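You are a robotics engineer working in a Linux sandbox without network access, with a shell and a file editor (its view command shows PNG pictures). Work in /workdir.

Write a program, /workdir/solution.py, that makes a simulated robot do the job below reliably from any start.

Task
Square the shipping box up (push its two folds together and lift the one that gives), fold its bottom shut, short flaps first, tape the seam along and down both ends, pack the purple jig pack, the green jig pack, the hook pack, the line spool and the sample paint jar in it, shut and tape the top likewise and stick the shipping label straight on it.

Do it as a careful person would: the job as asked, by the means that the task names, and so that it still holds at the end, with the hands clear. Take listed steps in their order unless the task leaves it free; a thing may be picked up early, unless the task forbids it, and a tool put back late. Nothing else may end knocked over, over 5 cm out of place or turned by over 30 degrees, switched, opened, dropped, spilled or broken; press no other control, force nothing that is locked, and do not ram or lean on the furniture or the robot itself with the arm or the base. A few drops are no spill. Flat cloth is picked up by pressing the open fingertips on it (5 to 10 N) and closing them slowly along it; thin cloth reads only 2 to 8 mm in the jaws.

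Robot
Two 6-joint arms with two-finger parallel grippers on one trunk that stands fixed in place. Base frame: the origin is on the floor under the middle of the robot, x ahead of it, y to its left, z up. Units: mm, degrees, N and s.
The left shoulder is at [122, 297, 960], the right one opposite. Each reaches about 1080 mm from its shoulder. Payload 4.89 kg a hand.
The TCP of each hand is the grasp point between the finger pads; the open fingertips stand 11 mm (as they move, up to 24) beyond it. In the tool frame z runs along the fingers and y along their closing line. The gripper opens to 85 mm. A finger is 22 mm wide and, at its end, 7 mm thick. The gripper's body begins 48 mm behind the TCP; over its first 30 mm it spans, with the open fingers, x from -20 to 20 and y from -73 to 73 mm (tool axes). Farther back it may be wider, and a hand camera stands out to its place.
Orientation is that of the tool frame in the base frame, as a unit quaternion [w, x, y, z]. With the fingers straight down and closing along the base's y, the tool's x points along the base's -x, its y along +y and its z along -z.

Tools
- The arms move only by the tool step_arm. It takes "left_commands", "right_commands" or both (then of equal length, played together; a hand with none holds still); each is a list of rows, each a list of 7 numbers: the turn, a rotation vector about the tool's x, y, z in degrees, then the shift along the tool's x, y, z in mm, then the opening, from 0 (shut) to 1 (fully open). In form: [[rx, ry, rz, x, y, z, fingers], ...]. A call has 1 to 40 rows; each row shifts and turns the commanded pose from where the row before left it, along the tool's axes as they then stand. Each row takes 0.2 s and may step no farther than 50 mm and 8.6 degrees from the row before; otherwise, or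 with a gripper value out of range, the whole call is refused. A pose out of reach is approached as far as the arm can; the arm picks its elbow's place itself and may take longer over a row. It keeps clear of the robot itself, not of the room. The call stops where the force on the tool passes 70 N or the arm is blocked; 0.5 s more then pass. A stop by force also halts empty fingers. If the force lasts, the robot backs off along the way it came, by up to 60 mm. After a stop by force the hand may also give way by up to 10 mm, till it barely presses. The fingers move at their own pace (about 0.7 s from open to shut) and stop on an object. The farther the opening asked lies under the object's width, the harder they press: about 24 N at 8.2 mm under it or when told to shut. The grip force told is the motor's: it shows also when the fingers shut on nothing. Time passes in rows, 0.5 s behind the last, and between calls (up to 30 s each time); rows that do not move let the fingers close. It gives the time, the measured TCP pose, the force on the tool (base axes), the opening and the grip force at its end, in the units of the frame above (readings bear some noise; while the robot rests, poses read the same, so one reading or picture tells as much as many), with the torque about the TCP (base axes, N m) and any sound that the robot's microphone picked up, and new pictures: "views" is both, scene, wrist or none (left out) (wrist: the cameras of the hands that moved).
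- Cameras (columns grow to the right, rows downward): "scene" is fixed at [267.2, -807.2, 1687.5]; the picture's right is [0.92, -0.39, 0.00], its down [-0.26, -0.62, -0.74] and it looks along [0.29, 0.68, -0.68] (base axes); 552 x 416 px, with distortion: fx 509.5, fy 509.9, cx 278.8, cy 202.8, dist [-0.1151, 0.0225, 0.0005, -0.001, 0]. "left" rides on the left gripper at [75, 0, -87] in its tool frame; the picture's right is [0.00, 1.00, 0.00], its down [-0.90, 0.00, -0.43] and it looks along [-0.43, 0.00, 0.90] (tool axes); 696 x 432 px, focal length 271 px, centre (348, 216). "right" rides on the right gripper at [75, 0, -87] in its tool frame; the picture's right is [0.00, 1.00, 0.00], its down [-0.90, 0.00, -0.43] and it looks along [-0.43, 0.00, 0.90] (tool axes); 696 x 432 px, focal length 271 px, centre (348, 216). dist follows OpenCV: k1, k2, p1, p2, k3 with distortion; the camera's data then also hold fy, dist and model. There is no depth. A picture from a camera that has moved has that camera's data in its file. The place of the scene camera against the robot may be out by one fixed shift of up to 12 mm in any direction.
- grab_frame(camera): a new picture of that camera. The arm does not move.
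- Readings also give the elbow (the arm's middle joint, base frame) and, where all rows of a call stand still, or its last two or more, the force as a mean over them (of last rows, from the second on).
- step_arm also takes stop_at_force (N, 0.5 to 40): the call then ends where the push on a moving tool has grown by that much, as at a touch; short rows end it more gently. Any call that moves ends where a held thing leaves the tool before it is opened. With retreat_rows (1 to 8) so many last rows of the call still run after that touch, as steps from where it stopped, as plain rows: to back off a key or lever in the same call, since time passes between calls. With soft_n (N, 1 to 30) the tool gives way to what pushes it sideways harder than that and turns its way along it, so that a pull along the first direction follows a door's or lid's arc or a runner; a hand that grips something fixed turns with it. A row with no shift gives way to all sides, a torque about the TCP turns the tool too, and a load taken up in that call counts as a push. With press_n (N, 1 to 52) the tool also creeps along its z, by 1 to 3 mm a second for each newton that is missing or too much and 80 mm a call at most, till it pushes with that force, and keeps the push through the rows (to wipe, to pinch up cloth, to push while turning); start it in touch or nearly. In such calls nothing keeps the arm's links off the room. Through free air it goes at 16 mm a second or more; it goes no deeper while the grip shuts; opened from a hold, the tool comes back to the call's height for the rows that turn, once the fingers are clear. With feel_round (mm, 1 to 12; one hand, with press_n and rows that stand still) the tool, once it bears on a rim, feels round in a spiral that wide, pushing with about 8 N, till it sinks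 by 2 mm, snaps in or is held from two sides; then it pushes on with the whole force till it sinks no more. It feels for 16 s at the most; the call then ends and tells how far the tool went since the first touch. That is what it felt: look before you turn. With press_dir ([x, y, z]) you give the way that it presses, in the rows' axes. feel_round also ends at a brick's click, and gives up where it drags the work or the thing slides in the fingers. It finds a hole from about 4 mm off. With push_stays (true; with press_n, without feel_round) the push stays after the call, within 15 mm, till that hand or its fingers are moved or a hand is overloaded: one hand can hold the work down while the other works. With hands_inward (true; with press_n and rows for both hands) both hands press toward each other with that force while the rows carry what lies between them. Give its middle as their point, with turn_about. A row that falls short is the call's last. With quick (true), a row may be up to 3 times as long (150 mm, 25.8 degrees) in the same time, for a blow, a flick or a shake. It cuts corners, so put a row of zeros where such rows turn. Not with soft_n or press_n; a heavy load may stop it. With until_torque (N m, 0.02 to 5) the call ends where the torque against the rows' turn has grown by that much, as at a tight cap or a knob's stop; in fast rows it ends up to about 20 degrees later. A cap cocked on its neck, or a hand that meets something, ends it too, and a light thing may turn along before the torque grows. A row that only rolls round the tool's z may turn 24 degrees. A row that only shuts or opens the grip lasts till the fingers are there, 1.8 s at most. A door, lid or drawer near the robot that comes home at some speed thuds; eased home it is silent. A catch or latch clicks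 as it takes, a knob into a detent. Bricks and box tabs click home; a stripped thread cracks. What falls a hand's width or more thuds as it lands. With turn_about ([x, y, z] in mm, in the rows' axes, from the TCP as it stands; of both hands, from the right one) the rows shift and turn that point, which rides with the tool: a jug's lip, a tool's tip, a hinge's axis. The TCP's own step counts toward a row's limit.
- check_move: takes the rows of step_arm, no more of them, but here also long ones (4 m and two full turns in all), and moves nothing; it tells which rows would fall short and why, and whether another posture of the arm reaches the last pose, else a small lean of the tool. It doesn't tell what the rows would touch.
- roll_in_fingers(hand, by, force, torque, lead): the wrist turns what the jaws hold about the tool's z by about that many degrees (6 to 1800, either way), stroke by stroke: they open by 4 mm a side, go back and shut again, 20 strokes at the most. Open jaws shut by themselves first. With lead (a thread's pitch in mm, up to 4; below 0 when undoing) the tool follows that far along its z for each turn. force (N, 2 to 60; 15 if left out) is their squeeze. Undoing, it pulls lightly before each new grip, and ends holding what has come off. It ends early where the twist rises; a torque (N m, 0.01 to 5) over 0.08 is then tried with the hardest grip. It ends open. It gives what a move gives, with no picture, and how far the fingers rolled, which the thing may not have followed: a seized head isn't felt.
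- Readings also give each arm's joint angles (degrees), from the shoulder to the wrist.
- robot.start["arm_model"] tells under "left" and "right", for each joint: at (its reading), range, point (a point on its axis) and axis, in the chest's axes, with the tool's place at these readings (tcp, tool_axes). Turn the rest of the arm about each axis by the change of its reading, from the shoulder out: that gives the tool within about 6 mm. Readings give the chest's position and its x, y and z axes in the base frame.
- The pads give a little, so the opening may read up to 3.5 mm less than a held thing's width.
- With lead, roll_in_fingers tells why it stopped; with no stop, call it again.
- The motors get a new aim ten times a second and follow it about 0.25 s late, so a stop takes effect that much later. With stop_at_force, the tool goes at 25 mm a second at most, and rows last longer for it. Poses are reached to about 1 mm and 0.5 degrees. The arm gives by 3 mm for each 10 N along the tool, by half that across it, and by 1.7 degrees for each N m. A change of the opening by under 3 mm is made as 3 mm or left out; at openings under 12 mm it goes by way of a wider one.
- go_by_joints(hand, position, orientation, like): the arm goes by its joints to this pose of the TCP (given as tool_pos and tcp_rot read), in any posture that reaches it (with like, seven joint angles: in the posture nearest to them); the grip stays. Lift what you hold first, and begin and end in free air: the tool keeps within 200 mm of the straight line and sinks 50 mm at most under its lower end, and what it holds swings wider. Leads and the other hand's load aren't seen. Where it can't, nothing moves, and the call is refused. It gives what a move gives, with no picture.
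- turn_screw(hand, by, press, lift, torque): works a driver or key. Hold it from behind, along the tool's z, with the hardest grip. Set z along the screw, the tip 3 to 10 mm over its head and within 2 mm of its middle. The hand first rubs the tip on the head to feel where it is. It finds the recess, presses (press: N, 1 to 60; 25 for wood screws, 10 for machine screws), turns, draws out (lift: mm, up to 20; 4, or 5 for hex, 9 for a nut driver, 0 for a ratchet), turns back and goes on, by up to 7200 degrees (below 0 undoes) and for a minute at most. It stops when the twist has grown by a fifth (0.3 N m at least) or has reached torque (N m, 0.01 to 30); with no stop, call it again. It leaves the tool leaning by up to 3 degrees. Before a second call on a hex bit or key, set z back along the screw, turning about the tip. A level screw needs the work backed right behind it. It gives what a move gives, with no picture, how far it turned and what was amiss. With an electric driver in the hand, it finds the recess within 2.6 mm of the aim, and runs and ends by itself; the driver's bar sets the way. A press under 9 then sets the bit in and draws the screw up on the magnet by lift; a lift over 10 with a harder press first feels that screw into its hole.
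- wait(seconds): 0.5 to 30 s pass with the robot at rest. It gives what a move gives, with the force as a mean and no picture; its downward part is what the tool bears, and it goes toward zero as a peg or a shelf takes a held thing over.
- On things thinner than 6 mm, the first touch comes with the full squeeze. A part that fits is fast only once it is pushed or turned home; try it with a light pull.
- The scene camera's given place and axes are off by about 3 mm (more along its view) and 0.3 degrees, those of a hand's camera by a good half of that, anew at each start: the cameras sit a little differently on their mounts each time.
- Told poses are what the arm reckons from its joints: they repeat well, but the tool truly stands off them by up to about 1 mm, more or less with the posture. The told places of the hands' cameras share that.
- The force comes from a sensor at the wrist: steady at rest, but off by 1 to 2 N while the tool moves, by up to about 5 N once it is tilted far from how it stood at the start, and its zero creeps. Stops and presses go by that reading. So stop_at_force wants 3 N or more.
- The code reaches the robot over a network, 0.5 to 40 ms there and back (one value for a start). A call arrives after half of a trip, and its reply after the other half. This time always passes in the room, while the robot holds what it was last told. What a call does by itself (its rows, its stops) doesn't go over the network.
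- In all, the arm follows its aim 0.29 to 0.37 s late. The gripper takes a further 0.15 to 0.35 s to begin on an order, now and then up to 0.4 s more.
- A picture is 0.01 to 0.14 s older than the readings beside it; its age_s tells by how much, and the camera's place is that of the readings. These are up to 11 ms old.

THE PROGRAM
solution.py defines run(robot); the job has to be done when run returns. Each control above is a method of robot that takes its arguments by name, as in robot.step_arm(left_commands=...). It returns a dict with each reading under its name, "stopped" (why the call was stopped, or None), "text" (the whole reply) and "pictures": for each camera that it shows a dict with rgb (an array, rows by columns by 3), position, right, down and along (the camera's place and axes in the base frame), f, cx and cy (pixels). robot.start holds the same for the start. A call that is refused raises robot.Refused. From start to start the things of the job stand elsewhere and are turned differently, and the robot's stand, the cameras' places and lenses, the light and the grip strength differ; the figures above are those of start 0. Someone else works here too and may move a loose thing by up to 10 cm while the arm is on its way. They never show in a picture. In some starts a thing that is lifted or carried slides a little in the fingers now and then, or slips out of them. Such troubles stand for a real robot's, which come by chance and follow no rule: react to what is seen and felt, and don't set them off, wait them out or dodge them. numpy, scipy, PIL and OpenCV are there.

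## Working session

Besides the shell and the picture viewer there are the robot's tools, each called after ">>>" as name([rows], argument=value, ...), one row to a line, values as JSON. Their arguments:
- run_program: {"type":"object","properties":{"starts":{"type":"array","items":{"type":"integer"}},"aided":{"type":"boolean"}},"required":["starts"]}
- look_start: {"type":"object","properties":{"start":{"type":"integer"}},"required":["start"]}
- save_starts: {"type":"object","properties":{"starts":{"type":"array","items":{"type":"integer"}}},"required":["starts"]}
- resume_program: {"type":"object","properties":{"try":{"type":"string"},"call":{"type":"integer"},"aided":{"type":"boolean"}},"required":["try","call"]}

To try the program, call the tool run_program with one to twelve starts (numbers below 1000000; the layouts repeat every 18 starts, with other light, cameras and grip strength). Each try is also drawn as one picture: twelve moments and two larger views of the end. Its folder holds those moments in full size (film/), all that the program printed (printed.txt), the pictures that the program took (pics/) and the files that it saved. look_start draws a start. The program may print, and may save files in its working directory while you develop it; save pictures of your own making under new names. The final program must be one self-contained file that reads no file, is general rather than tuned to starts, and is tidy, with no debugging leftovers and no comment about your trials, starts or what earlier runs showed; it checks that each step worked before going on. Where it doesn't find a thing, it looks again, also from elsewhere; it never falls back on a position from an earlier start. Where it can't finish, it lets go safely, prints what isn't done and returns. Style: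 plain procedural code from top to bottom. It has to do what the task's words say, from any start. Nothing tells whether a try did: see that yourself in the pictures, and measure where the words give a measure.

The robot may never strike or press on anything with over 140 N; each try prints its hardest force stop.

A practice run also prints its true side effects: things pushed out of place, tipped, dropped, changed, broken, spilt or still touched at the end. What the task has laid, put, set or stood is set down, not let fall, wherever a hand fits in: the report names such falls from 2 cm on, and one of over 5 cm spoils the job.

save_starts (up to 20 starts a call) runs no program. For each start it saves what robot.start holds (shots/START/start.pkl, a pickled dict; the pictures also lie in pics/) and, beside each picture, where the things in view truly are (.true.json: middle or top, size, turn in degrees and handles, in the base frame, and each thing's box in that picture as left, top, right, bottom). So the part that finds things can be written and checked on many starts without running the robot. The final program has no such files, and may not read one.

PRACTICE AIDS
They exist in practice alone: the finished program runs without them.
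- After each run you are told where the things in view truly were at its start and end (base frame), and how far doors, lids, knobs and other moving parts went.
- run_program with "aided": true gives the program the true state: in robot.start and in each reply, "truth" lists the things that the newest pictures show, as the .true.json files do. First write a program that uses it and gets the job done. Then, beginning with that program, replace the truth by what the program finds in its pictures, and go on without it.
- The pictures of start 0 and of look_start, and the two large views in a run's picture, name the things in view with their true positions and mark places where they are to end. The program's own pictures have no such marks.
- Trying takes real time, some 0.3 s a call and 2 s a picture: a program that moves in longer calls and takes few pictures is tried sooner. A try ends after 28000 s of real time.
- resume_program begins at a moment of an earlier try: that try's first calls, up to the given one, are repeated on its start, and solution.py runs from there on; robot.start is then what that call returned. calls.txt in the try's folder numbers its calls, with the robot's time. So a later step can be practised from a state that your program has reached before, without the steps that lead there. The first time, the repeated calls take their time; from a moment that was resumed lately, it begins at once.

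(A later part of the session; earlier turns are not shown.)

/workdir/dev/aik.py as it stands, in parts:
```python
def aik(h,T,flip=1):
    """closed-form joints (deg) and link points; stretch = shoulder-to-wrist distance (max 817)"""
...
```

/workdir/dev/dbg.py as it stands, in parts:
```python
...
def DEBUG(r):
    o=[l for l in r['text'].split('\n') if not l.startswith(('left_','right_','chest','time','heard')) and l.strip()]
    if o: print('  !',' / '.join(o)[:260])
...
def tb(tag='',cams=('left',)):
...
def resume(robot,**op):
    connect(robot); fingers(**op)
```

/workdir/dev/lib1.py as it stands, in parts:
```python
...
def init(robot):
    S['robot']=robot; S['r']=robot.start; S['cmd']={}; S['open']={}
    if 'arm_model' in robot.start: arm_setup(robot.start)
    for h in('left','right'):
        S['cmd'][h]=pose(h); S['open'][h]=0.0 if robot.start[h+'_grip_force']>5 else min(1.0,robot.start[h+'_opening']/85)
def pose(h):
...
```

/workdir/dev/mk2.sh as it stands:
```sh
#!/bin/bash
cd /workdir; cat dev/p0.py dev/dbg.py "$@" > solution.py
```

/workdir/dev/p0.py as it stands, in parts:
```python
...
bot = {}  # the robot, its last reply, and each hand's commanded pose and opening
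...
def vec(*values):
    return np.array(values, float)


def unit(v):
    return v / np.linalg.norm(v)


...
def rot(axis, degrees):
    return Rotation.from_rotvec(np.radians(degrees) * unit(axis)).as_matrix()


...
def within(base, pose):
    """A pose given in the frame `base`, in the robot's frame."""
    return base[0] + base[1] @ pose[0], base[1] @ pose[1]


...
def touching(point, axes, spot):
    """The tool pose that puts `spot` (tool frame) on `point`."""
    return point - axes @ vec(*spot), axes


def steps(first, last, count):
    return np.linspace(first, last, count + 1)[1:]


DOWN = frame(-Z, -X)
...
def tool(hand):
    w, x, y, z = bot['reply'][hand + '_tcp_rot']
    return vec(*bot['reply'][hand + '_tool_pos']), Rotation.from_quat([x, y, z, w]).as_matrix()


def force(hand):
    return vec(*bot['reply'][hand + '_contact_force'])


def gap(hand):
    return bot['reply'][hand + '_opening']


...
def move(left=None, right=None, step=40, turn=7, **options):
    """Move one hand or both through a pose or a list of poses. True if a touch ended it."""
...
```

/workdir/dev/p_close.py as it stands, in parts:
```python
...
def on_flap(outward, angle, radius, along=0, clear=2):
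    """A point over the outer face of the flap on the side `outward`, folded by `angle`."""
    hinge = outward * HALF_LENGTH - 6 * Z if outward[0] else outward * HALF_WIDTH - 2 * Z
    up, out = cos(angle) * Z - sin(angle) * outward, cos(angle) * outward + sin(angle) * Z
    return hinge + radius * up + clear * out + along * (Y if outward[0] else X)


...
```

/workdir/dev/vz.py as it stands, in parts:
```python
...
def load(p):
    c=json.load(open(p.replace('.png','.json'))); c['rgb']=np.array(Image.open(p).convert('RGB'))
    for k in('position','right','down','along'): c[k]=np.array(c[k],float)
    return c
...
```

>>> resume_program(try="021_start0", call=45, aided=true)

```text
start 0: the program crashed; ended at 110 s after 8 calls; force stops 0; side effects: wo carton front bottom is still touched; picture: runs/031_start0/film.png
truly, at the start (base frame, mm): shipping box middle [774.0, 290.0, 742.0], turned -90.0 degrees; jig pack middle [697.0, 589.0, 754.0], turned 168.0 degrees; shipping box inside top [734.0, 290.0, 833.0], turned -90.0 degrees; jig pack middle [698.0, 499.0, 754.0], turned -4.0 degrees; hook pack middle [681.0, -78.0, 752.0], turned -58.0 degrees; line spool middle [656.0, -291.0, 752.0], turned 163.0 degrees; sample paint jar middle [837.0, 708.0, 767.0], turned 7.0 degrees; shipping label middle [909.0, 542.0, 815.0], turned -121.0 degrees; shipping box left bottom flap middle [687.0, 320.0, 749.0], turned to 0.0 degrees (shut 90.0, open 0.0); shipping box front bottom flap middle [683.0, 290.0, 742.0], turned to 0.0 degrees (shut 90.0, open 0.0); shipping box back bottom flap middle [683.0, 110.0, 752.0], turned to 0.0 degrees (shut 90.0, open 0.0); shipping box right bottom flap middle [687.0, 80.0, 745.0], turned to -0.0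 degrees (shut 90.0, open 0.0); shipping box left wall middle [774.0, 320.0, 749.0], turned to 2.0 degrees (shut 90.0, open 0.0); label feeder middle [924.0, 533.0, 777.0], turned -121.0 degrees; shipping box right wall middle [774.0, 80.0, 745.0], turned to 2.0 degrees (shut 90.0, open 0.0); shipping box back wall middle [774.0, 110.0, 752.0], turned to 178.0 degrees (shut 90.0, open 0.0)
truly, at the end (base frame, mm): shipping box middle [677.0, 80.0, 877.0], turned -21.0 degrees; jig pack middle [697.0, 589.0, 754.0], turned 168.0 degrees; shipping box inside top [709.0, 166.0, 916.0], turned -21.0 degrees; jig pack middle [698.0, 499.0, 754.0], turned -4.0 degrees; hook pack middle [681.0, -78.0, 752.0], turned -58.0 degrees; line spool middle [656.0, -291.0, 752.0], turned 163.0 degrees; sample paint jar middle [837.0, 708.0, 767.0], turned 7.0 degrees; shipping label middle [909.0, 542.0, 815.0], turned -121.0 degrees; shipping box right bottom flap middle [843.0, 112.0, 965.0], turned to -1.2 degrees (shut 90.0, open 0.0); shipping box left bottom flap middle [613.0, 200.0, 964.0], turned to -1.4 degrees (shut 90.0, open 0.0); shipping box back bottom flap middle [780.0, 232.0, 968.0], turned to -0.4 degrees (shut 90.0, open 0.0); shipping box front bottom flap middle [677.0, 80.0, 968.0], turned to 0.8 degrees (shut 90.0, open 0.0); shipping box right wall middle [842.0, 112.0, 877.0], turned to 76.0 degrees (shut 90.0, open 0.0); shipping box left wall middle [615.0, 199.0, 876.0], turned to 76.0 degrees (shut 90.0, open 0.0); shipping box back wall middle [780.0, 231.0, 877.0], turned to 104.0 degrees (shut 90.0, open 0.0); shipping box right top flap middle [842.0, 112.0, 790.0], turned to -0.0 degrees (shut 90.0, open 0.0)
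truly, parts that move: shipping box left bottom flap turns from 90 (shut) to 0 (open) degrees: 0 at the start, -1.5 to 0 on the way, -1.4 at the end; shipping box front bottom flap turns from 90 (shut) to 0 (open) degrees: 0 at the start, 0 to 0.8 on the way, 0.8 at the end; shipping box back bottom flap turns from 90 (shut) to 0 (open) degrees: 0 at the start, -0.4 to 1.4 on the way, -0.4 at the end; shipping box right bottom flap turns from 90 (shut) to 0 (open) degrees: -0 at the start, -1.2 to -0 on the way, -1.2 at the end; shipping box left wall turns from 90 (shut) to 0 (open) degrees: 2 at the start, 2 to 89.3 on the way, 76 at the end; shipping box right wall turns from 90 (shut) to 0 (open) degrees: 2 at the start, 2 to 89.3 on the way, 76 at the end; shipping box back wall turns from 90 (shut) to 0 (open) degrees: 178 at the start, 90.7 to 178 on the way, 104 at the end; shipping box left top flap turns from 90 (shut) to 0 (open) degrees: 0 at the start, 0 to 0 on the way, 0 at the end
  ! left joints allow a turn about the tool's z of: [90.0, -250.0] / right joints allow a turn about the tool's z of: [150.0, -190.0]
  ! left joints allow a turn about the tool's z of: [90.0, -250.0]
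  ! left joints allow a turn about the tool's z of: [90.0, -250.0]
  ! left joints allow a turn about the tool's z of: [160.0, -180.0]
  ! left joints allow a turn about the tool's z of: [160.0, -180.0]
  ! left joints allow a turn about the tool's z of: [160.0, -180.0]
yaw t=106.6 lF[0, 0, 0]o43 rF[0, 0, 0]o43 fw[683, 64, 876]t90 th:76 in[708, 152, 916]y-16 
  ! left joints allow a turn about the tool's z of: [240.0, -110.0] / right joints allow a turn about the tool's z of: [120.0, -220.0] / stops so far: 1 / stopped in row 14 (left hand): the arm was blocked (arm near the other arm); the commanded pose is now the me
Traceback (most recent call last):
  File "solution.py", line 260, in run
    fold_short_flaps(box); fold_long_flaps(box)
    ~~~~~~~~~~~~~~~~^^^^^
  File "solution.py", line 221, in fold_short_flaps
    move(left=[shifted(far(0, 18), 55 * Z), far(0, 18)], right=[shifted(near(0, 40), 40 * Z), near(0, 18)])
    ~~~~^^^^^^^^^^^^^^^^^^^^^^^^^^^^^^^^^^^^^^^^^^^^^^^^^^^^^^^^^^^^^^^^^^^^^^^^^^^^^^^^^^^^^^^^^^^^^^^^^^^
  File "solution.py", line 146, in move
    raise Trouble(reply['stopped'])
<run_path>.Trouble: stopped in row 14 (left hand): the arm was blocked (arm near the other arm); the commanded pose is now the measured one
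```

```bash
cd /workdir; cat dev/e21.py dev/e22.py dev/aik.py dev/off.py dev/mont.py dev/vz.py summ.py
```

```text
def snap(tag):
    r=S['r']; print(tag,'roller',roller_now().round(),'F',(force('right')-S['f0']).round(),'FL',force('left').round(),*[l for l in r['text'].split('\n') if not l.startswith(('left','right','chest','time'))])
def run(robot):
    init(robot); S['open']['left']=0;S['open']['right']=0
    shift('left',[0,0,-2.5],step=3)
    G=gun_frame(X,Z,60); y=90
    go(right=gun_pose([880,-60,990],G)); go(right=gun_pose([862,y,990],G)); go(right=gun_pose([862,y,965],G),step=10)
    S['f0']=force('right')
    for z in (938,930,924):
        go(right=gun_pose([862,y,z],G),step=3); snap(z)
    tb(['left'])
    for x in (840,810,780):
        go(right=gun_pose([x,y,924],G),step=5); snap(x)
    tb(['left'])
    for z in (945,970,1000):
        go(right=gun_pose([780,y,z],G),step=5); snap(z); tb(['left'])
    go(right=gun_pose([830,y-100,1000],G),step=10); snap('away')
    T=tb(['left','scene']); print([n for n,t in T.items() if 'tape' in n])
def run(robot):
    init(robot); S['open']['left']=0;S['open']['right']=0
    shift('left',[0,0,-4],step=3)
    G=gun_frame(X,Z,80); y=90
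    go(right=gun_pose([900,-60,970],gun_frame(X,Z,65))); go(right=gun_pose([900,y,960],gun_frame(X,Z,65))); go(right=gun_pose([895,y,876],G),step=10)
    S['f0']=force('right')
    for x in (884,880,876,872):
        go(right=gun_pose([x,y,876],G),step=3); snap(x)
    tb(['left'])
    for z in (890,905,920):
        go(right=gun_pose([872,y,z],G),step=3); snap(z)
    G=gun_frame(X,Z,72)
    for x,z in((869,928),(860,932),(845,932),(830,934),(815,936),(800,937),(785,938)):
        go(right=gun_pose([x,y,z],G),step=3); snap((x,z))
    tb(['left'])
    go(right=gun_pose([785,y,1000],G),step=10);snap('up'); go(right=gun_pose([700,y-200,1020],gun_frame(X,Z,50)),step=10); snap('away')
    shift('left',[0,30,80]); go(left=cam_pose([930,230,1040],[830,90,900],Z)); tb(['left'])
def aik(h,T,flip=1):
    """closed-form joints (deg) and link points; stretch = shoulder-to-wrist distance (max 817)"""
    s=1 if h=='right' else -1; B=V(60,-420*s,960); p,R=T; z=R[:,2]; W=p-242*z; d=W-B
    phi=np.arctan2(d[1],d[0])-np.arcsin(np.clip(s*134/np.hypot(d[0],d[1]),-1,1))
    r=V(np.cos(phi),np.sin(phi),0); l=V(-r[1],r[0],0); m=flip*unit(np.cross(z,l))
    w=W-100*m-B; a,b=w@r,w[2]; D=np.hypot(a,b); Dc=min(D,816.9)
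    q3=np.pi-np.arccos(np.clip((425**2+392**2-Dc**2)/(2*425*392),-1,1))
    q2=np.arctan2(a,b)-np.arctan2(392*np.sin(q3),425+392*np.cos(q3))
    el=np.arctan2(m[2],m@r); q4=np.degrees(q2+q3+el); q4=(q4+76)%360-76
    q5=flip*np.degrees(np.arccos(np.clip(s*z@l,-1,1)))
    q6=s*np.degrees(np.arctan2(R[:,1]@m,-R[:,0]@m))
    E=B+425*(r*np.sin(q2)+Z*np.cos(q2)); W1=B+a*r+b*Z
    return dict(q=np.r_[s*np.degrees(phi),np.degrees(q2),np.degrees(q3),q4,q5,q6],D=D,W=W,W1=W1,W2=W-100*m,E=E,l=l*s,B=B,m=m)
import pickle
exec(open('/workdir/dev/kin.py').read()); exec(open('/workdir/dev/lib1.py').read()); exec(open('/workdir/dev/gun.py').read())
class FR: pass
def offline(s=0):
    r=FR(); r.start=pickle.load(open(f'/workdir/shots/{s}/start.pkl','rb')); init(r)
exec(open('/workdir/dev/aik.py').read())
import sys,numpy as np
from PIL import Image, ImageDraw
# usage: mont.py out cols scale files...   (file may have :x0,y0,x1,y1 crop; suffix :r rotates 180)
out=sys.argv[1];cols=int(sys.argv[2]);sc=float(sys.argv[3]);ims=[]
for f in sys.argv[4:]:
    import glob; parts=f.split(":"); parts[0]=sorted(glob.glob(parts[0]))[-1]; im=Image.open(parts[0]).convert('RGB')
    for p in parts[1:]:
        if p=='r': im=im.rotate(180)
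        else: im=im.crop(tuple(int(v) for v in p.split(',')))
    im=im.resize((int(im.width*sc),int(im.height*sc)),Image.LANCZOS)
    ImageDraw.Draw(im).text((3,3),parts[0].split('/')[-1],fill=(255,255,0))
    ims.append(im)
W=max(i.width for i in ims);H=max(i.height for i in ims);rows=(len(ims)+cols-1)//cols
o=Image.new('RGB',(W*cols,H*rows))
for k,i in enumerate(ims): o.paste(i,(k%cols*W,k//cols*H))
o.save(out)
import numpy as np, json, cv2
from PIL import Image
def load(p):
    c=json.load(open(p.replace('.png','.json'))); c['rgb']=np.array(Image.open(p).convert('RGB'))
    for k in('position','right','down','along'): c[k]=np.array(c[k],float)
    return c
def proj(c,P):
    d=np.asarray(P,float)-c['position']; z=d@c['along']; x=d@c['right']/z; y=d@c['down']/z
    if 'dist' in c:
        k1,k2,p1,p2,k3=c['dist']; r=x*x+y*y; g=1+k1*r+k2*r*r+k3*r**3
        x,y=x*g+2*p1*x*y+p2*(r+2*x*x),y*g+p1*(r+2*y*y)+2*p2*x*y
    return np.stack([c['cx']+c['f']*x,c['cy']+c.get('fy',c['f'])*y],-1)
def rect(c,o,u,v,ur,vr,s=3,grid=20):
    U,Vv=np.meshgrid(np.arange(ur[0],ur[1],1/s),np.arange(vr[1],vr[0],-1/s))
    p=proj(c,np.array(o)+U[...,None]*np.array(u)+Vv[...,None]*np.array(v)).astype(np.float32)
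    im=cv2.remap(c['rgb'],p[...,0]-0.5,p[...,1]-0.5,cv2.INTER_CUBIC)
    if grid:
        ov=im.copy()
        for a in range(int(np.ceil(ur[0]/grid))*grid,int(ur[1]),grid):
            x=int((a-ur[0])*s); cv2.line(ov,(x,0),(x,im.shape[0]),(0,255,255),1); cv2.putText(im,str(a),(x+1,10),0,0.33,(255,255,0),1);cv2.putText(ov,str(a),(x+1,10),0,0.33,(255,255,0),1)
        for a in range(int(np.ceil(vr[0]/grid))*grid,int(vr[1]),grid):
            y=int((vr[1]-a)*s); cv2.line(ov,(0,y),(im.shape[1],y),(0,255,255),1); cv2.putText(im,str(a),(0,y-1),0,0.33,(255,255,0),1); cv2.putText(ov,str(a),(0,y-1),0,0.33,(255,255,0),1)
        im=(0.7*im+0.3*ov).astype(np.uint8)
    return im
def tile(ims,cols,out):
    H=max(i.shape[0] for i in ims);W=max(i.shape[1] for i in ims)
    o=np.zeros((H*((len(ims)+cols-1)//cols),W*cols,3),np.uint8)
    for k,i in enumerate(ims): o[k//cols*H:k//cols*H+i.shape[0],k%cols*W:k%cols*W+i.shape[1]]=i
    Image.fromarray(o).save(out)
import json,pickle
for s in range(18):
    d=pickle.load(open(f'shots/{s}/start.pkl','rb'))
    T={}
    for c in ['scene','left','right']:
        for t in json.load(open(f'shots/{s}/pics/000_{c}.true.json'))['things']:
            T[(t['name'],tuple(t.get('centre',t.get('top'))))]=t
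    print('==',s,d['left_tool_pos'],d['right_tool_pos'],d['chest position'], d['pictures']['scene']['position'].round())
    for k,t in T.items():
        if 'flap' in k[0] or ('wall' in k[0] and 'back' not in k[0]): continue
        print('   ',k[0],k[1],t.get('size'),t.get('yaw'),t.get('pivot',''),t.get('now',''))
```

View /workdir/runs/031_start0/film.png

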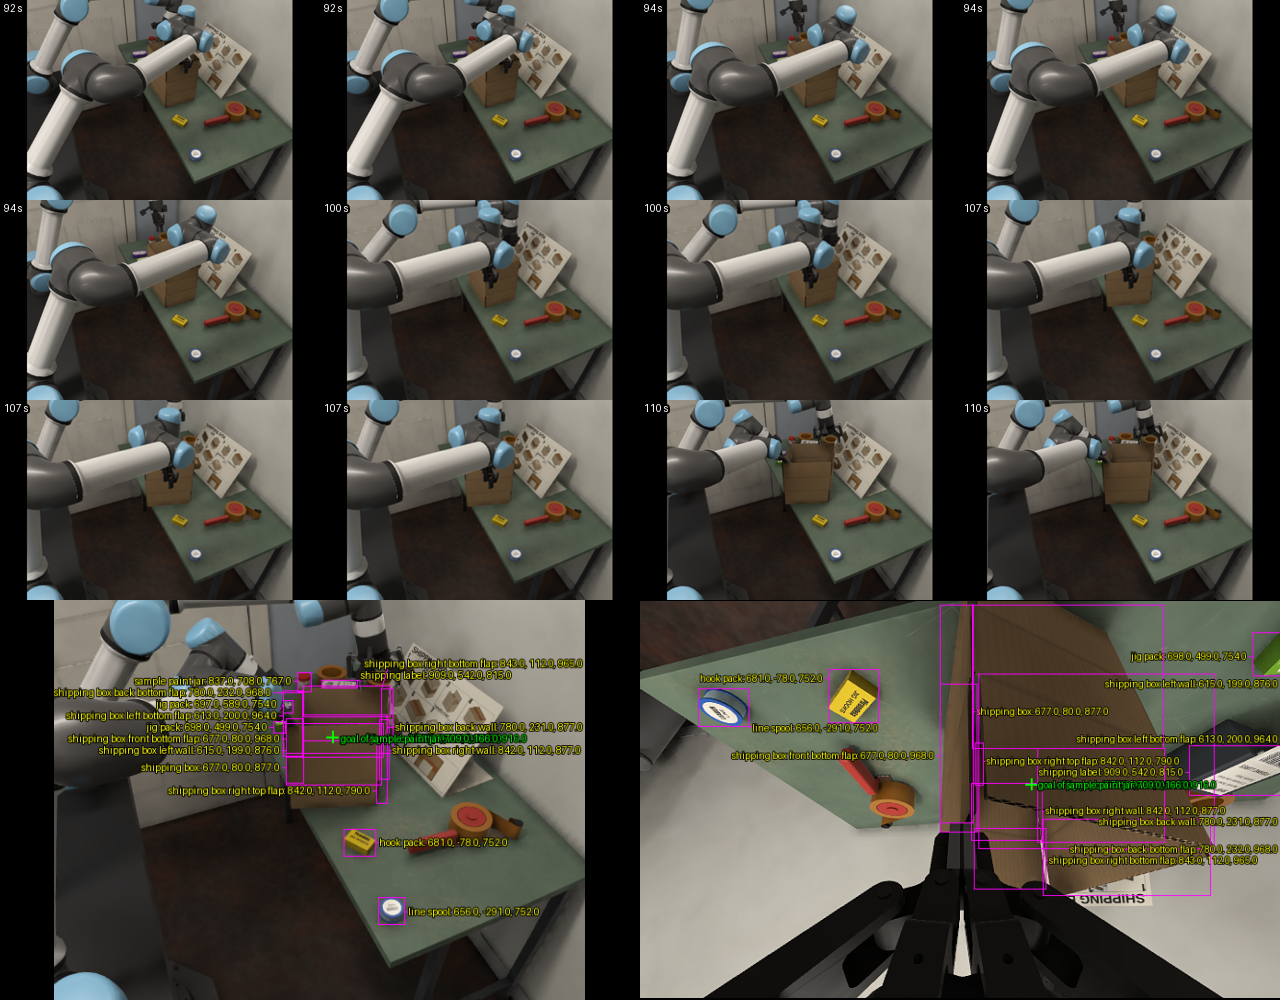

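```bash
cd /workdir; cat dev/e18.py dev/e19.py dev/e20.py; cat runs/023_start0/printed.txt | cut -c1-220 | tail -30; cat runs/031_start0/calls.txt | tail -12 | cut -c1-200
```

```text
def run(robot):
    init(robot); S['open']['left']=S['open']['right']=0
    C=V(744,165,918)
    def sp(s,a,r=62,out=0,tilt=20):
        t=np.radians(a); R=rot(X,-s*tilt)@DOWN
        P=C+s*122*Y+r*(Z*np.cos(t)-s*Y*np.sin(t))+(2+out)*(s*Y*np.cos(t)+Z*np.sin(t))
        return tipat(P,R,(0,-s*7,24))
    def pair(*a,**k): return sp(1,*a,**k),sp(-1,*a,**k)
    def g(*a,step=30,**k): l,r=pair(*a,**k); go(left=l,right=r,step=step)
    g(0,110,20); g(0,62,15); g(0,62,0)
    both(lambda f:pair(130*f,tilt=20-20*f),18); S['r']=robot.wait(seconds=8)
    both(lambda f:pair(130-70*f,tilt=20*f),10); tb(tag='back')
    go(left=(V(745,290,1060),rot(X,-20)@DOWN),right=(V(700,-100,1060),rot(X,20)@DOWN))
    R=rot(Z,90)@DOWN; S['open']['left']=0.5
    play({'left':via('left',(V(652,164,1060),R),(V(652,164,995),R))}); grip('left',0); show('g','l')
    play({'left':[(V(744,165-85*f,996)+rot(Z,-90*f)@V(-92,0,0),rot(Z,-90*f)@R) for f in np.arange(1,19)/18]}); grip('left',0.5); shift('left',[0,0,70]); tb(tag='yaw',cams=['left','scene'])
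def run(robot):
    init(robot); S['open']['left']=1;S['open']['right']=0.5
    C=V(747,79,922)
    def LR(e): return frame([0,-np.cos(np.radians(e)),-np.sin(np.radians(e))],x=Z)
    def on(s,a,r,out,x): 
        t=np.radians(a); return C+V(x,s*92,0)+r*(Z*np.cos(t)-s*Y*np.sin(t))+(2+out)*(s*Y*np.cos(t)+Z*np.sin(t))
    def B(a,r=62,out=0): return tipat(on(1,a,r,out,-40),LR(30),(-11,0,24))
    RA=frame([1,0,-0.2],x=-Z)
    def A(a,x=-118): return (on(-1,a,74,-2,x),rot(X,-a)@RA)
    RH=rot(Z,90)@DOWN
    play({'left':via('left',(V(747,125,1060),RH),(V(747,125,960),RH)),'right':via('right',(V(540,-30,1030),RA),A(0,-180))})
    go(left=(V(747,125,926),RH),right=A(0),step=10); grip('right',0); tb(tag='hold'); show()
    play({'right':[A(a) for a in np.arange(5,76,5)]}); tb(tag='A')
    play({'left':via('left',(V(747,125,1040),RH))}); S['open']['left']=0
    l=B(0,62,40); play({'left':via('left',(l[0]+V(0,0,70),l[1]),l,B(0))}); tb(tag='A2')
    play({'left':[B(a) for a in np.arange(5,91,5)]}); tb(tag='B')
def run(robot):
    init(robot); S['open']['left']=0;S['open']['right']=0
    def LR(e): return frame([0,-np.cos(np.radians(e)),-np.sin(np.radians(e))],x=Z)
    def T(y,z,x=707): return tipat([x,y,z],LR(30),(-11,0,24))
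    play({'left':via('left',T(98,957),T(60,957),T(60,950),step=8)}); tb(tag='over')
    grip('right',0.12); shift('right',[-70,0,10],step=10); tb(tag='out')
    go(left=T(62,924),step=5); tb(tag='press',cams=['right']); show('','l')
    take_gun(V(933,-153,769),-5); show('gun','r')
    go(right=gun_pose([880,-60,960],gun_frame(X,Z,50)),step=25,views='both'); tb([None]); jj()
back t=112.9 lF[0, 0, 0] rF[-1, 0, -1] box[652, 165, 876]y-89t90 th:89 lB:81 rB:81
g t=120.3 |l [652.4 163.2 996. ] e[ 0.4 -0.8  1. ] 0.3 F[-0.6  0.2  0.5] T[-0.01, -0.09, 0.06] o3.5 g19.5
yaw t=127.2 lF[0, 0, 0] rF[-1, -1, 0] box[746, 171, 876]y-180t90 th:90 lB:81 rB:81
42 90.7 s grab_frame
43 92.2 s step_arm
44 92.2 s grab_frame
45 93.7 s step_arm
46 97.2 s step_arm
47 98.7 s step_arm
48 100.3 s step_arm
49 104.0 s step_arm
50 105.5 s step_arm
51 106.6 s step_arm
52 106.6 s grab_frame
53 109.7 s step_arm
```

```bash
cd /workdir; python - <<'E'
s=open('dev/dbg.py').read()
s=s.replace("if not l.startswith(('left_','right_','chest','time','heard')) and l.strip()]","if not l.startswith(('left_','right_','chest','time','heard','left joints','right joints','stops so')) and l.strip()]")
open('dev/dbg.py','w').write(s)
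E
cat > dev/e24.py <<'E'
def run(robot):
    resume(robot,left=0,right=0)
    box=(vec(744,165,924),rot(Z,-90))
    def sp(s,a,r=62,out=2):
        return within(box,touching(on_flap(s*X,a,r,0,out),rot(Y,s*20*max(0,1-a/130))@rot(Z,90)@DOWN,(0,-s*7*1,24)))
    def both(As,**k): move(left=[sp(-1,a,**k) for a in As],right=[sp(1,a,**k) for a in As],step=20)
    both([0],r=110,out=22); both([0],out=17); both([0])
    last=0
    for top,hold in ((90,0),(90,30),(90,120),(110,0),(110,60)):
        both(steps(last,top,10))
        for k in range(hold//30): bot['reply']=robot.wait(seconds=30)
        tb(f'at {top} hold {hold}')
        both(steps(top,25,8)); last=25; tb('   rest'); 
    robot.wait(seconds=30); tb('later')
E
dev/mk2.sh dev/p_close.py dev/e24.py
```

```text
(no output)
```

>>> resume_program(try="021_start0", call=45, aided=true)

```text
start 0: the program ran to its end; ended at 367 s after 32 calls; force stops 0; side effects: none; picture: runs/032_start0/film.png
truly, at the start (base frame, mm): shipping box middle [774.0, 290.0, 742.0], turned -90.0 degrees; jig pack middle [697.0, 589.0, 754.0], turned 168.0 degrees; shipping box inside top [734.0, 290.0, 833.0], turned -90.0 degrees; jig pack middle [698.0, 499.0, 754.0], turned -4.0 degrees; hook pack middle [681.0, -78.0, 752.0], turned -58.0 degrees; line spool middle [656.0, -291.0, 752.0], turned 163.0 degrees; sample paint jar middle [837.0, 708.0, 767.0], turned 7.0 degrees; shipping label middle [909.0, 542.0, 815.0], turned -121.0 degrees; shipping box left bottom flap middle [687.0, 320.0, 749.0], turned to 0.0 degrees (shut 90.0, open 0.0); shipping box front bottom flap middle [683.0, 290.0, 742.0], turned to 0.0 degrees (shut 90.0, open 0.0); shipping box back bottom flap middle [683.0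, 110.0, 752.0], turned to 0.0 degrees (shut 90.0, open 0.0); shipping box right bottom flap middle [687.0, 80.0, 745.0], turned to -0.0 degrees (shut 90.0, open 0.0); shipping box left wall middle [774.0, 320.0, 749.0], turned to 2.0 degrees (shut 90.0, open 0.0); label feeder middle [924.0, 533.0, 777.0], turned -121.0 degrees; shipping box right wall middle [774.0, 80.0, 745.0], turned to 2.0 degrees (shut 90.0, open 0.0); shipping box back wall middle [774.0, 110.0, 752.0], turned to 178.0 degrees (shut 90.0, open 0.0)
truly, at the end (base frame, mm): shipping box middle [651.0, 166.0, 876.0], turned -88.0 degrees; jig pack middle [697.0, 589.0, 754.0], turned 168.0 degrees; shipping box inside top [743.0, 168.0, 916.0], turned -88.0 degrees; jig pack middle [698.0, 499.0, 754.0], turned -4.0 degrees; hook pack middle [681.0, -78.0, 752.0], turned -58.0 degrees; line spool middle [656.0, -291.0, 752.0], turned 163.0 degrees; sample paint jar middle [837.0, 708.0, 767.0], turned 7.0 degrees; shipping label middle [909.0, 542.0, 815.0], turned -121.0 degrees; shipping box left bottom flap middle [740.0, 246.0, 938.0], turned to 64.2 degrees (shut 90.0, open 0.0); shipping box right bottom flap middle [747.0, 86.0, 936.0], turned to 66.6 degrees (shut 90.0, open 0.0); shipping box right wall middle [747.0, 44.0, 876.0], turned to 88.1 degrees (shut 90.0, open 0.0); shipping box left wall middle [740.0, 287.0, 876.0], turned to 88.1 degrees (shut 90.0, open 0.0); shipping box back bottom flap middle [834.0, 165.0, 968.0], turned to 1.1 degrees (shut 90.0, open 0.0); shipping box front bottom flap middle [651.0, 166.0, 968.0], turned to -0.6 degrees (shut 90.0, open 0.0); shipping box back wall middle [835.0, 165.0, 876.0], turned to 91.9 degrees (shut 90.0, open 0.0);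 shipping box right top flap middle [746.0, 44.0, 789.0], turned to -0.0 degrees (shut 90.0, open 0.0)
truly, parts that move: shipping box left bottom flap turns from 90 (shut) to 0 (open) degrees: 0 at the start, -1.5 to 107 on the way, 64.2 at the end; shipping box front bottom flap turns from 90 (shut) to 0 (open) degrees: 0 at the start, -0.6 to 0.7 on the way, -0.6 at the end; shipping box back bottom flap turns from 90 (shut) to 0 (open) degrees: 0 at the start, 0 to 1.4 on the way, 1.1 at the end; shipping box right bottom flap turns from 90 (shut) to 0 (open) degrees: -0 at the start, -1.2 to 107.8 on the way, 66.6 at the end; shipping box left wall turns from 90 (shut) to 0 (open) degrees: 2 at the start, 2 to 89.2 on the way, 88.1 at the end; shipping box right wall turns from 90 (shut) to 0 (open) degrees: 2 at the start, 2 to 89.2 on the way, 88.1 at the end; shipping box back wall turns from 90 (shut) to 0 (open) degrees: 178 at the start, 90.8 to 178 on the way, 91.9 at the end; shipping box left top flap turns from 90 (shut) to 0 (open) degrees: 0 at the start, 0 to 0 on the way, 0 at the end
at 90 hold 0 t=100.3 lF[0, 2, 3]o0 rF[-1, -2, 4]o0 fw[652, 166, 876]t90 th:89 in[744, 168, 916]y-89 lB:87 rB:88 
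   rest t=102.6 lF[-1, -1, -1]o0 rF[-1, 0, -1]o0 fw[652, 166, 876]t90 th:89 in[744, 168, 916]y-89 lB:43 rB:43 
at 90 hold 30 t=135.8 lF[-1, -1, 3]o0 rF[0, -1, 3]o0 fw[652, 166, 876]t90 th:88 in[744, 168, 916]y-89 lB:88 rB:88 
   rest t=138.1 lF[-1, 0, 0]o0 rF[-1, 0, 0]o0 fw[652, 166, 876]t90 th:88 in[744, 168, 916]y-89 lB:52 rB:52 
at 90 hold 120 t=262.8 lF[-1, 0, 3]o0 rF[0, 0, 2]o0 fw[651, 166, 876]t90 th:88 in[743, 168, 916]y-89 lB:88 rB:89 
   rest t=265.1 lF[-1, -1, 0]o0 rF[-1, 0, -1]o0 fw[652, 166, 876]t90 th:88 in[743, 168, 916]y-89 lB:52 rB:53 
at 110 hold 0 t=267.8 lF[-2, 1, 4]o0 rF[0, 0, 4]o0 fw[651, 166, 876]t90 th:88 in[743, 168, 916]y-89 lB:107 rB:108 
   rest t=270.1 lF[-1, -1, 0]o0 rF[-1, 0, 0]o0 fw[652, 166, 876]t90 th:88 in[743, 168, 916]y-88 lB:56 rB:57 
at 110 hold 60 t=333.8 lF[0, 0, 3]o0 rF[-1, 0, 3]o0 fw[651, 166, 876]t90 th:88 in[743, 168, 916]y-88 lB:107 rB:108 
   rest t=336.1 lF[0, -1, -1]o0 rF[-1, 0, 0]o0 fw[651, 166, 876]t90 th:88 in[743, 168, 916]y-88 lB:64 rB:67 
later t=336.1 lF[0, -1, -1]o0 rF[-1, 0, 0]o0 fw[651, 166, 876]t90 th:88 in[743, 168, 916]y-88 lB:64 rB:67
```

```bash
cd /workdir
cat > dev/fake.py <<'E'
"""offline fake robot: integrates rows, reports reach / clearances"""
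import pickle, numpy as np
from scipy.spatial.transform import Rotation
V=lambda *a:np.array(a,float)
X,Y,Z=np.eye(3); unit=lambda v:v/np.linalg.norm(v)
exec(open('/workdir/dev/aik.py').read())
def seg(a,b,r,n=None):
    n=n or max(2,int(np.linalg.norm(b-a)/15)+1)
    return np.c_[np.linspace(a,b,n),np.full(n,r)]
def hand_pts(op):
    P=[seg(V(0,0,-142),V(0,0,-105),38),seg(V(0,-20,-90),V(0,20,-90),22),seg(V(-45,-15,-106),V(-45,15,-106),16),seg(V(78,-15,-104),V(78,15,-104),19)]
    w=op/2; tip=24-13*(op/85)**2
    for s in(-1,1):
        P+=[seg(V(x,s*(w+4),tip-4),V(x,s*(w+6),-18),4.5) for x in(-7,0,7)]
        P+=[seg(V(x,s*(w+12),-22),V(x,s*(50+0.13*op),-66),10) for x in(-8,8)]+[seg(V(0,s*(50+0.13*op),-66),V(0,s*25,-88),12)]
    return np.vstack(P)
def place(T,P): return np.c_[T[0]+P[:,:3]@T[1].T,P[:,3]]
def arm_pts(h,T):
    k=aik(h,T); l=k['l']*(1 if h=='right' else 1); l=unit(k['W2']-k['W1'])
    return k,np.vstack([seg(k['B']+134*l,k['E']+134*l,55),seg(k['E']+134*l,k['E'],58),seg(k['E'],k['W1'],42),seg(k['W1']-10*l,k['W2'],42),seg(k['W2']-15*k['m'],k['W'],42),seg(k['W']-15*T[1][:,2],k['W']+100*T[1][:,2],40)])
def dist(A,B): return (np.linalg.norm(A[:,None,:3]-B[None,:,:3],axis=2)-A[:,3:]-B[None,:,3]).min()
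def boxdist(P,T,half):
    q=np.abs((P[:,:3]-T[0])@T[1])-half; return (np.linalg.norm(np.maximum(q,0),axis=1)+np.minimum(q.max(1),0)-P[:,3]).min()
class Fake:
    class Refused(Exception): pass
    def __init__(s,n=0,verbose=True):
        s.start=pickle.load(open(f'/workdir/shots/{n}/start.pkl','rb')); s.T={}; s.op={'left':85,'right':85}; s.t=0; s.n=0; s.verbose=verbose; s.extra={}; s.obst={}; s.log=[]
        for h in('left','right'):
            w,x,y,z=s.start[h+'_tcp_rot']; s.T[h]=(V(*s.start[h+'_tool_pos']),Rotation.from_quat([x,y,z,w]).as_matrix())
    def state(s):
        k={};A={};H={}
        for h in s.T:
            k[h],A[h]=arm_pts(h,s.T[h]); P=hand_pts(s.op[h])
            if h in s.extra: P=np.vstack([P,s.extra[h]])
            H[h]=place(s.T[h],P)
        d=dict(DL=817-k['left']['D'],DR=817-k['right']['D'],aa=dist(A['left'],A['right']),ah=min(dist(A['left'],H['right']),dist(H['left'],A['right'])),hh=dist(H['left'],H['right']))
        for h in s.T:
            q=k[h]['q']; d['q5'+h[0]]=min(q[4],180-q[4]); d['q3'+h[0]]=165-q[2]
            P=np.vstack([A[h],H[h]]); d['tab'+h[0]]=boxdist(P,(V(1000,0,720),np.eye(3)),V(405,900,20))
            d['self'+h[0]]=dist(A[h][:-22],H[h])
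            d['body'+h[0]]=boxdist(np.vstack([A[h][-45:],H[h]]),(V(0,0,600),np.eye(3)),V(200,250,500))
            for n,(T,half) in s.obst.items(): d[n+h[0]]=boxdist(P,T,half)
        return d,k
    def reply(s,stopped=None):
        r=dict(time_s=round(s.t,1),stopped=stopped,text='',pictures={})
        for h,(p,R) in s.T.items():
            q=Rotation.from_matrix(R).as_quat(); r.update({h+'_tool_pos':list(p),h+'_tcp_rot':[q[3],*q[:3]],h+'_contact_force':[0,0,0],h+'_torque':[0,0,0],h+'_opening':s.op[h],h+'_grip_force':0})
        return r
    def step_arm(s,left_commands=None,right_commands=None,**o):
        C={h:c for h,c in(('left',left_commands),('right',right_commands)) if c}; worst={}
        for i in range(len(next(iter(C.values())))):
            for h,c in C.items():
                r=np.array(c[i]); assert np.linalg.norm(r[:3])<=8.6 and np.linalg.norm(r[3:6])<=50,r
                p,R=s.T[h]; s.T[h]=(p+R@r[3:6],R@Rotation.from_rotvec(np.radians(r[:3])).as_matrix()); s.op[h]=85*r[6]
            d,k=s.state(); s.t+=0.2; s.log.append(d)
            for n,v in d.items(): worst[n]=min(worst.get(n,1e9),v)
        s.t+=0.5; s.n+=1
        lim=dict(DL=15,DR=15,aa=70,ah=50,hh=25,q5=20,q3=10,tab=10,self=20,body=60)
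        w=' '.join(f'{n}={v:.0f}' for n,v in worst.items() if v<lim.get(n,lim.get(n[:-1],15)))
        if s.verbose and (w or s.verbose>1): print(f"   call {s.n} {'+'.join(h[0] for h in C)} {w}  q6 {k['left']['q'][5]:.0f},{k['right']['q'][5]:.0f}")
        return s.reply()
    def wait(s,seconds): s.t+=seconds; return s.reply()
    def grab_frame(s,camera): return s.reply()
E
cat > /tmp/t1.py <<'E'
exec(open('/workdir/dev/fake.py').read())
for f in('p0','dbg','p_close','e23'): exec(open(f'/workdir/dev/{f}.py').read())
r=Fake(0,2); r.T['left']=(vec(745,290,1060),rot(X,-20)@DOWN); r.T['right']=(vec(745,-10,1060),rot(X,20)@DOWN); r.start=r.reply()
def tb(tag,*a,**k): print(tag,len(r.log)); marks[tag]=len(r.log)
marks={}
run(r)
for i in range(marks['yaw']+8,marks['yaw']+20): print(i-marks['yaw']+1,{k:round(v) for k,v in r.log[i].items() if k in('aa','ah','hh')})
E
python /tmp/t1.py
```

```text
   call 1 l+r   q6 -81,18
   call 2 l   q6 -81,18
   call 3 l   q6 -81,18
   call 4 l   q6 -11,18
   call 5 l   q6 -11,18
   call 6 l   q6 -11,18
yaw 37
   call 7 l+r aa=12  q6 85,56
pre 53
   call 8 l+r aa=60  q6 85,49
mid 73
   call 9 l aa=66  q6 85,49
short 78
   call 10 r aa=36  q6 85,58
   call 11 r aa=40 selfr=19 bodyr=40  q6 85,27
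   call 12 r selfr=19 bodyr=57  q6 85,21
   call 13 r   q6 85,21
   call 14 r q5r=12 selfr=-33  q6 85,-62
A 108
   call 15 l q5r=12 selfr=-24  q6 85,-62
   call 16 l q5r=12 selfr=-24  q6 -10,-62
   call 17 l q5r=12 selfr=-24  q6 -3,-62
B 143
   call 18 r q5r=12 selfr=-24  q6 -3,-62
   call 19 r q5r=7 selfr=-31  q6 -3,-50
   call 20 l q5r=7 selfr=-31  q6 -3,-50
flat 155
9 {'aa': 124, 'ah': 136, 'hh': 142}
10 {'aa': 96, 'ah': 126, 'hh': 154}
11 {'aa': 70, 'ah': 121, 'hh': 172}
12 {'aa': 47, 'ah': 119, 'hh': 186}
13 {'aa': 26, 'ah': 123, 'hh': 185}
14 {'aa': 12, 'ah': 125, 'hh': 188}
15 {'aa': 29, 'ah': 118, 'hh': 176}
16 {'aa': 46, 'ah': 105, 'hh': 163}
17 {'aa': 60, 'ah': 93, 'hh': 148}
18 {'aa': 75, 'ah': 81, 'hh': 134}
19 {'aa': 82, 'ah': 79, 'hh': 125}
20 {'aa': 88, 'ah': 78, 'hh': 117}
```

```bash
cd /workdir; cat > /tmp/t2.py <<'E'
import json,pickle
for s in range(18):
    T={}
    for c in ['scene','left','right']:
        for t in json.load(open(f'shots/{s}/pics/000_{c}.true.json'))['things']:
            T[(t['name'],tuple(t.get('centre',t.get('top'))))]=t
    o=[]
    for n,sh in (('shipping box','box'),('hook pack','hook'),('line spool','spool'),('jig pack','jig'),('sample paint jar','jar'),('shipping label','lab')):
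        for k,t in T.items():
            if k[0]==n: o.append(f"{sh}({k[1][0]:.0f},{k[1][1]:.0f}"+(f",{t['yaw']:.0f}" if sh in('hook','jig','lab') else '')+')')
    for k,t in T.items():
        if 'gun' in k[0] or 'dispens' in k[0]: o.append(f"gun({k[1][0]:.0f},{k[1][1]:.0f},{t['yaw']:.0f})")
    d=pickle.load(open(f'shots/{s}/start.pkl','rb'))
    print(s,' '.join(o),d['chest position'])
print(sorted({k[0] for k in T}))
E
python /tmp/t2.py; ls shots/3/pics
```

```text
0 box(774,290) hook(681,-78,-58) spool(656,-291) jig(697,589,168) jig(698,499,-4) jar(837,708) lab(909,542,-121) [-0.1, -0.2, 959.9]
1 hook(715,-82,-61) spool(676,-223) jig(730,520,-19) jig(847,668,-112) jar(751,643) lab(907,498,-87) [-0.1, -0.2, 959.8]
2 box(774,240) hook(719,-104,116) spool(735,-250) jig(678,467,28) jig(813,642,81) jar(702,561) lab(830,459,-102) [-0.2, -0.0, 960.1]
3 box(824,290) hook(727,-44,156) spool(822,-275) jig(753,537,134) jig(722,674,66) jar(852,694) lab(890,503,-71) [-0.1, -0.3, 959.9]
4 box(824,240) hook(753,-90,-1) spool(705,-285) jig(725,532,137) jig(724,402,179) jar(864,625) lab(840,456,-86) [0.1, 0.1, 959.9]
5 box(824,240) hook(727,-113,-96) spool(725,-281) jig(734,663,172) jig(759,508,137) jar(842,650) lab(933,467,-112) [-0.1, 0.0, 960.1]
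6 hook(687,-49,62) spool(697,-269) jig(761,519,166) jig(736,642,42) jar(641,705) lab(922,509,-93) [-0.1, 0.2, 960.2]
7 box(824,240) hook(734,-102,-10) spool(711,-179) jig(775,557,19) jig(775,453,-9) jar(853,691) lab(915,456,-91) [0.1, 0.1, 960.1]
8 hook(731,-158,-164) spool(715,-263) jig(693,551,-12) jig(692,723,58) jar(823,647) lab(907,512,-107) [0.3, 0.0, 960.0]
9 hook(711,-78,62) spool(716,-212) jig(726,594,167) jig(787,502,-14) jar(804,697) lab(912,580,-84) [-0.2, 0.0, 960.0]
10 box(824,240) hook(792,-102,177) spool(708,-309) jig(702,551,163) jig(729,415,-174) jar(802,652) lab(843,487,-84) [0.1, -0.1, 960.0]
11 box(824,240) hook(742,-149,101) spool(739,-242) jig(789,484,53) jig(766,649,62) jar(690,465) lab(905,451,-102) [-0.1, 0.1, 960.1]
12 box(824,290) hook(716,-120,-93) spool(756,-245) jig(781,545,3) jig(714,460,1) jar(787,657) lab(942,517,-76) [0.1, -0.1, 960.1]
13 box(824,290) hook(795,-138,-8) spool(832,-261) jig(816,696,-100) jig(722,465,-5) jar(705,679) lab(875,513,-97) [0.1, -0.0, 960.1]
14 box(834,238) hook(734,-152,-145) spool(686,-281) jig(835,537,85) jig(800,428,18) jar(698,687) lab(954,488,-79) [-0.1, 0.0, 959.9]
15 box(774,240) hook(683,-123,14) spool(722,-227) jig(814,663,130) jig(762,518,-29) jar(676,637) lab(898,456,-100) [0.2, 0.1, 960.0]
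16 box(824,240) hook(772,-95,149) spool(724,-204) jig(724,552,-6) jig(740,448,151) jar(848,606) lab(882,483,-71) [-0.2, 0.1, 960.0]
17 hook(729,-116,-127) spool(817,-204) jig(731,545,-104) jig(731,435,-3) jar(809,686) lab(886,487,-79) [-0.1, 0.1, 959.9]
['hook pack', 'jig pack', 'line spool', 'sample paint jar', 'shipping box back bottom flap', 'shipping box back wall', 'shipping box front bottom flap', 'shipping box inside', 'shipping box left bottom flap', 'shipping box right bottom flap', 'shipping box right wall', 'shipping label']
000_left.json
000_left.png
000_left.true.json
000_right.json
000_right.png
000_right.true.json
000_scene.json
000_scene.png
000_scene.true.json
```

```bash
cd /workdir; python - <<'E'
import json,pickle
for t in json.load(open('shots/0/pics/000_left.true.json'))['things']:
    if 'label' in t['name'] or 'jar' in t['name'] or 'jig' in t['name']: print(t)
E
python dev/mont.py /tmp/m.png 3 0.62 shots/{0,1,2,3,4,5,6,8,14}/pics/000_left.png
```

```text
{'name': 'jig pack', 'centre': [697.0, 589.0, 754.0], 'size': [95.0, 50.0, 28.0], 'yaw': 168.0, 'tilt': 0, 'foot_top_z': [740.0, 768.0], 'box': [360, 195, 415, 269]}
{'name': 'jig pack', 'centre': [698.0, 499.0, 754.0], 'size': [95.0, 50.0, 28.0], 'yaw': -4.0, 'tilt': 0, 'foot_top_z': [740.0, 768.0], 'box': [301, 197, 341, 267]}
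{'name': 'sample paint jar', 'centre': [837.0, 708.0, 767.0], 'size': [48.0, 48.0, 55.0], 'yaw': 7.0, 'tilt': 0, 'foot_top_z': [740.0, 795.0], 'box': [437, 298, 458, 340]}
{'name': 'shipping label', 'centre': [909.0, 542.0, 815.0], 'size': [92.0, 130.0, 0.0], 'yaw': -121.0, 'tilt': 0, 'foot_top_z': [815.0, 816.0], 'box': [310, 336, 400, 388]}
{'name': 'label feeder', 'centre': [924.0, 533.0, 777.0], 'size': [120.0, 118.0, 75.0], 'yaw': -121.0, 'tilt': 0, 'foot_top_z': [740.0, 815.0], 'box': [295, 309, 394, 380]}
```

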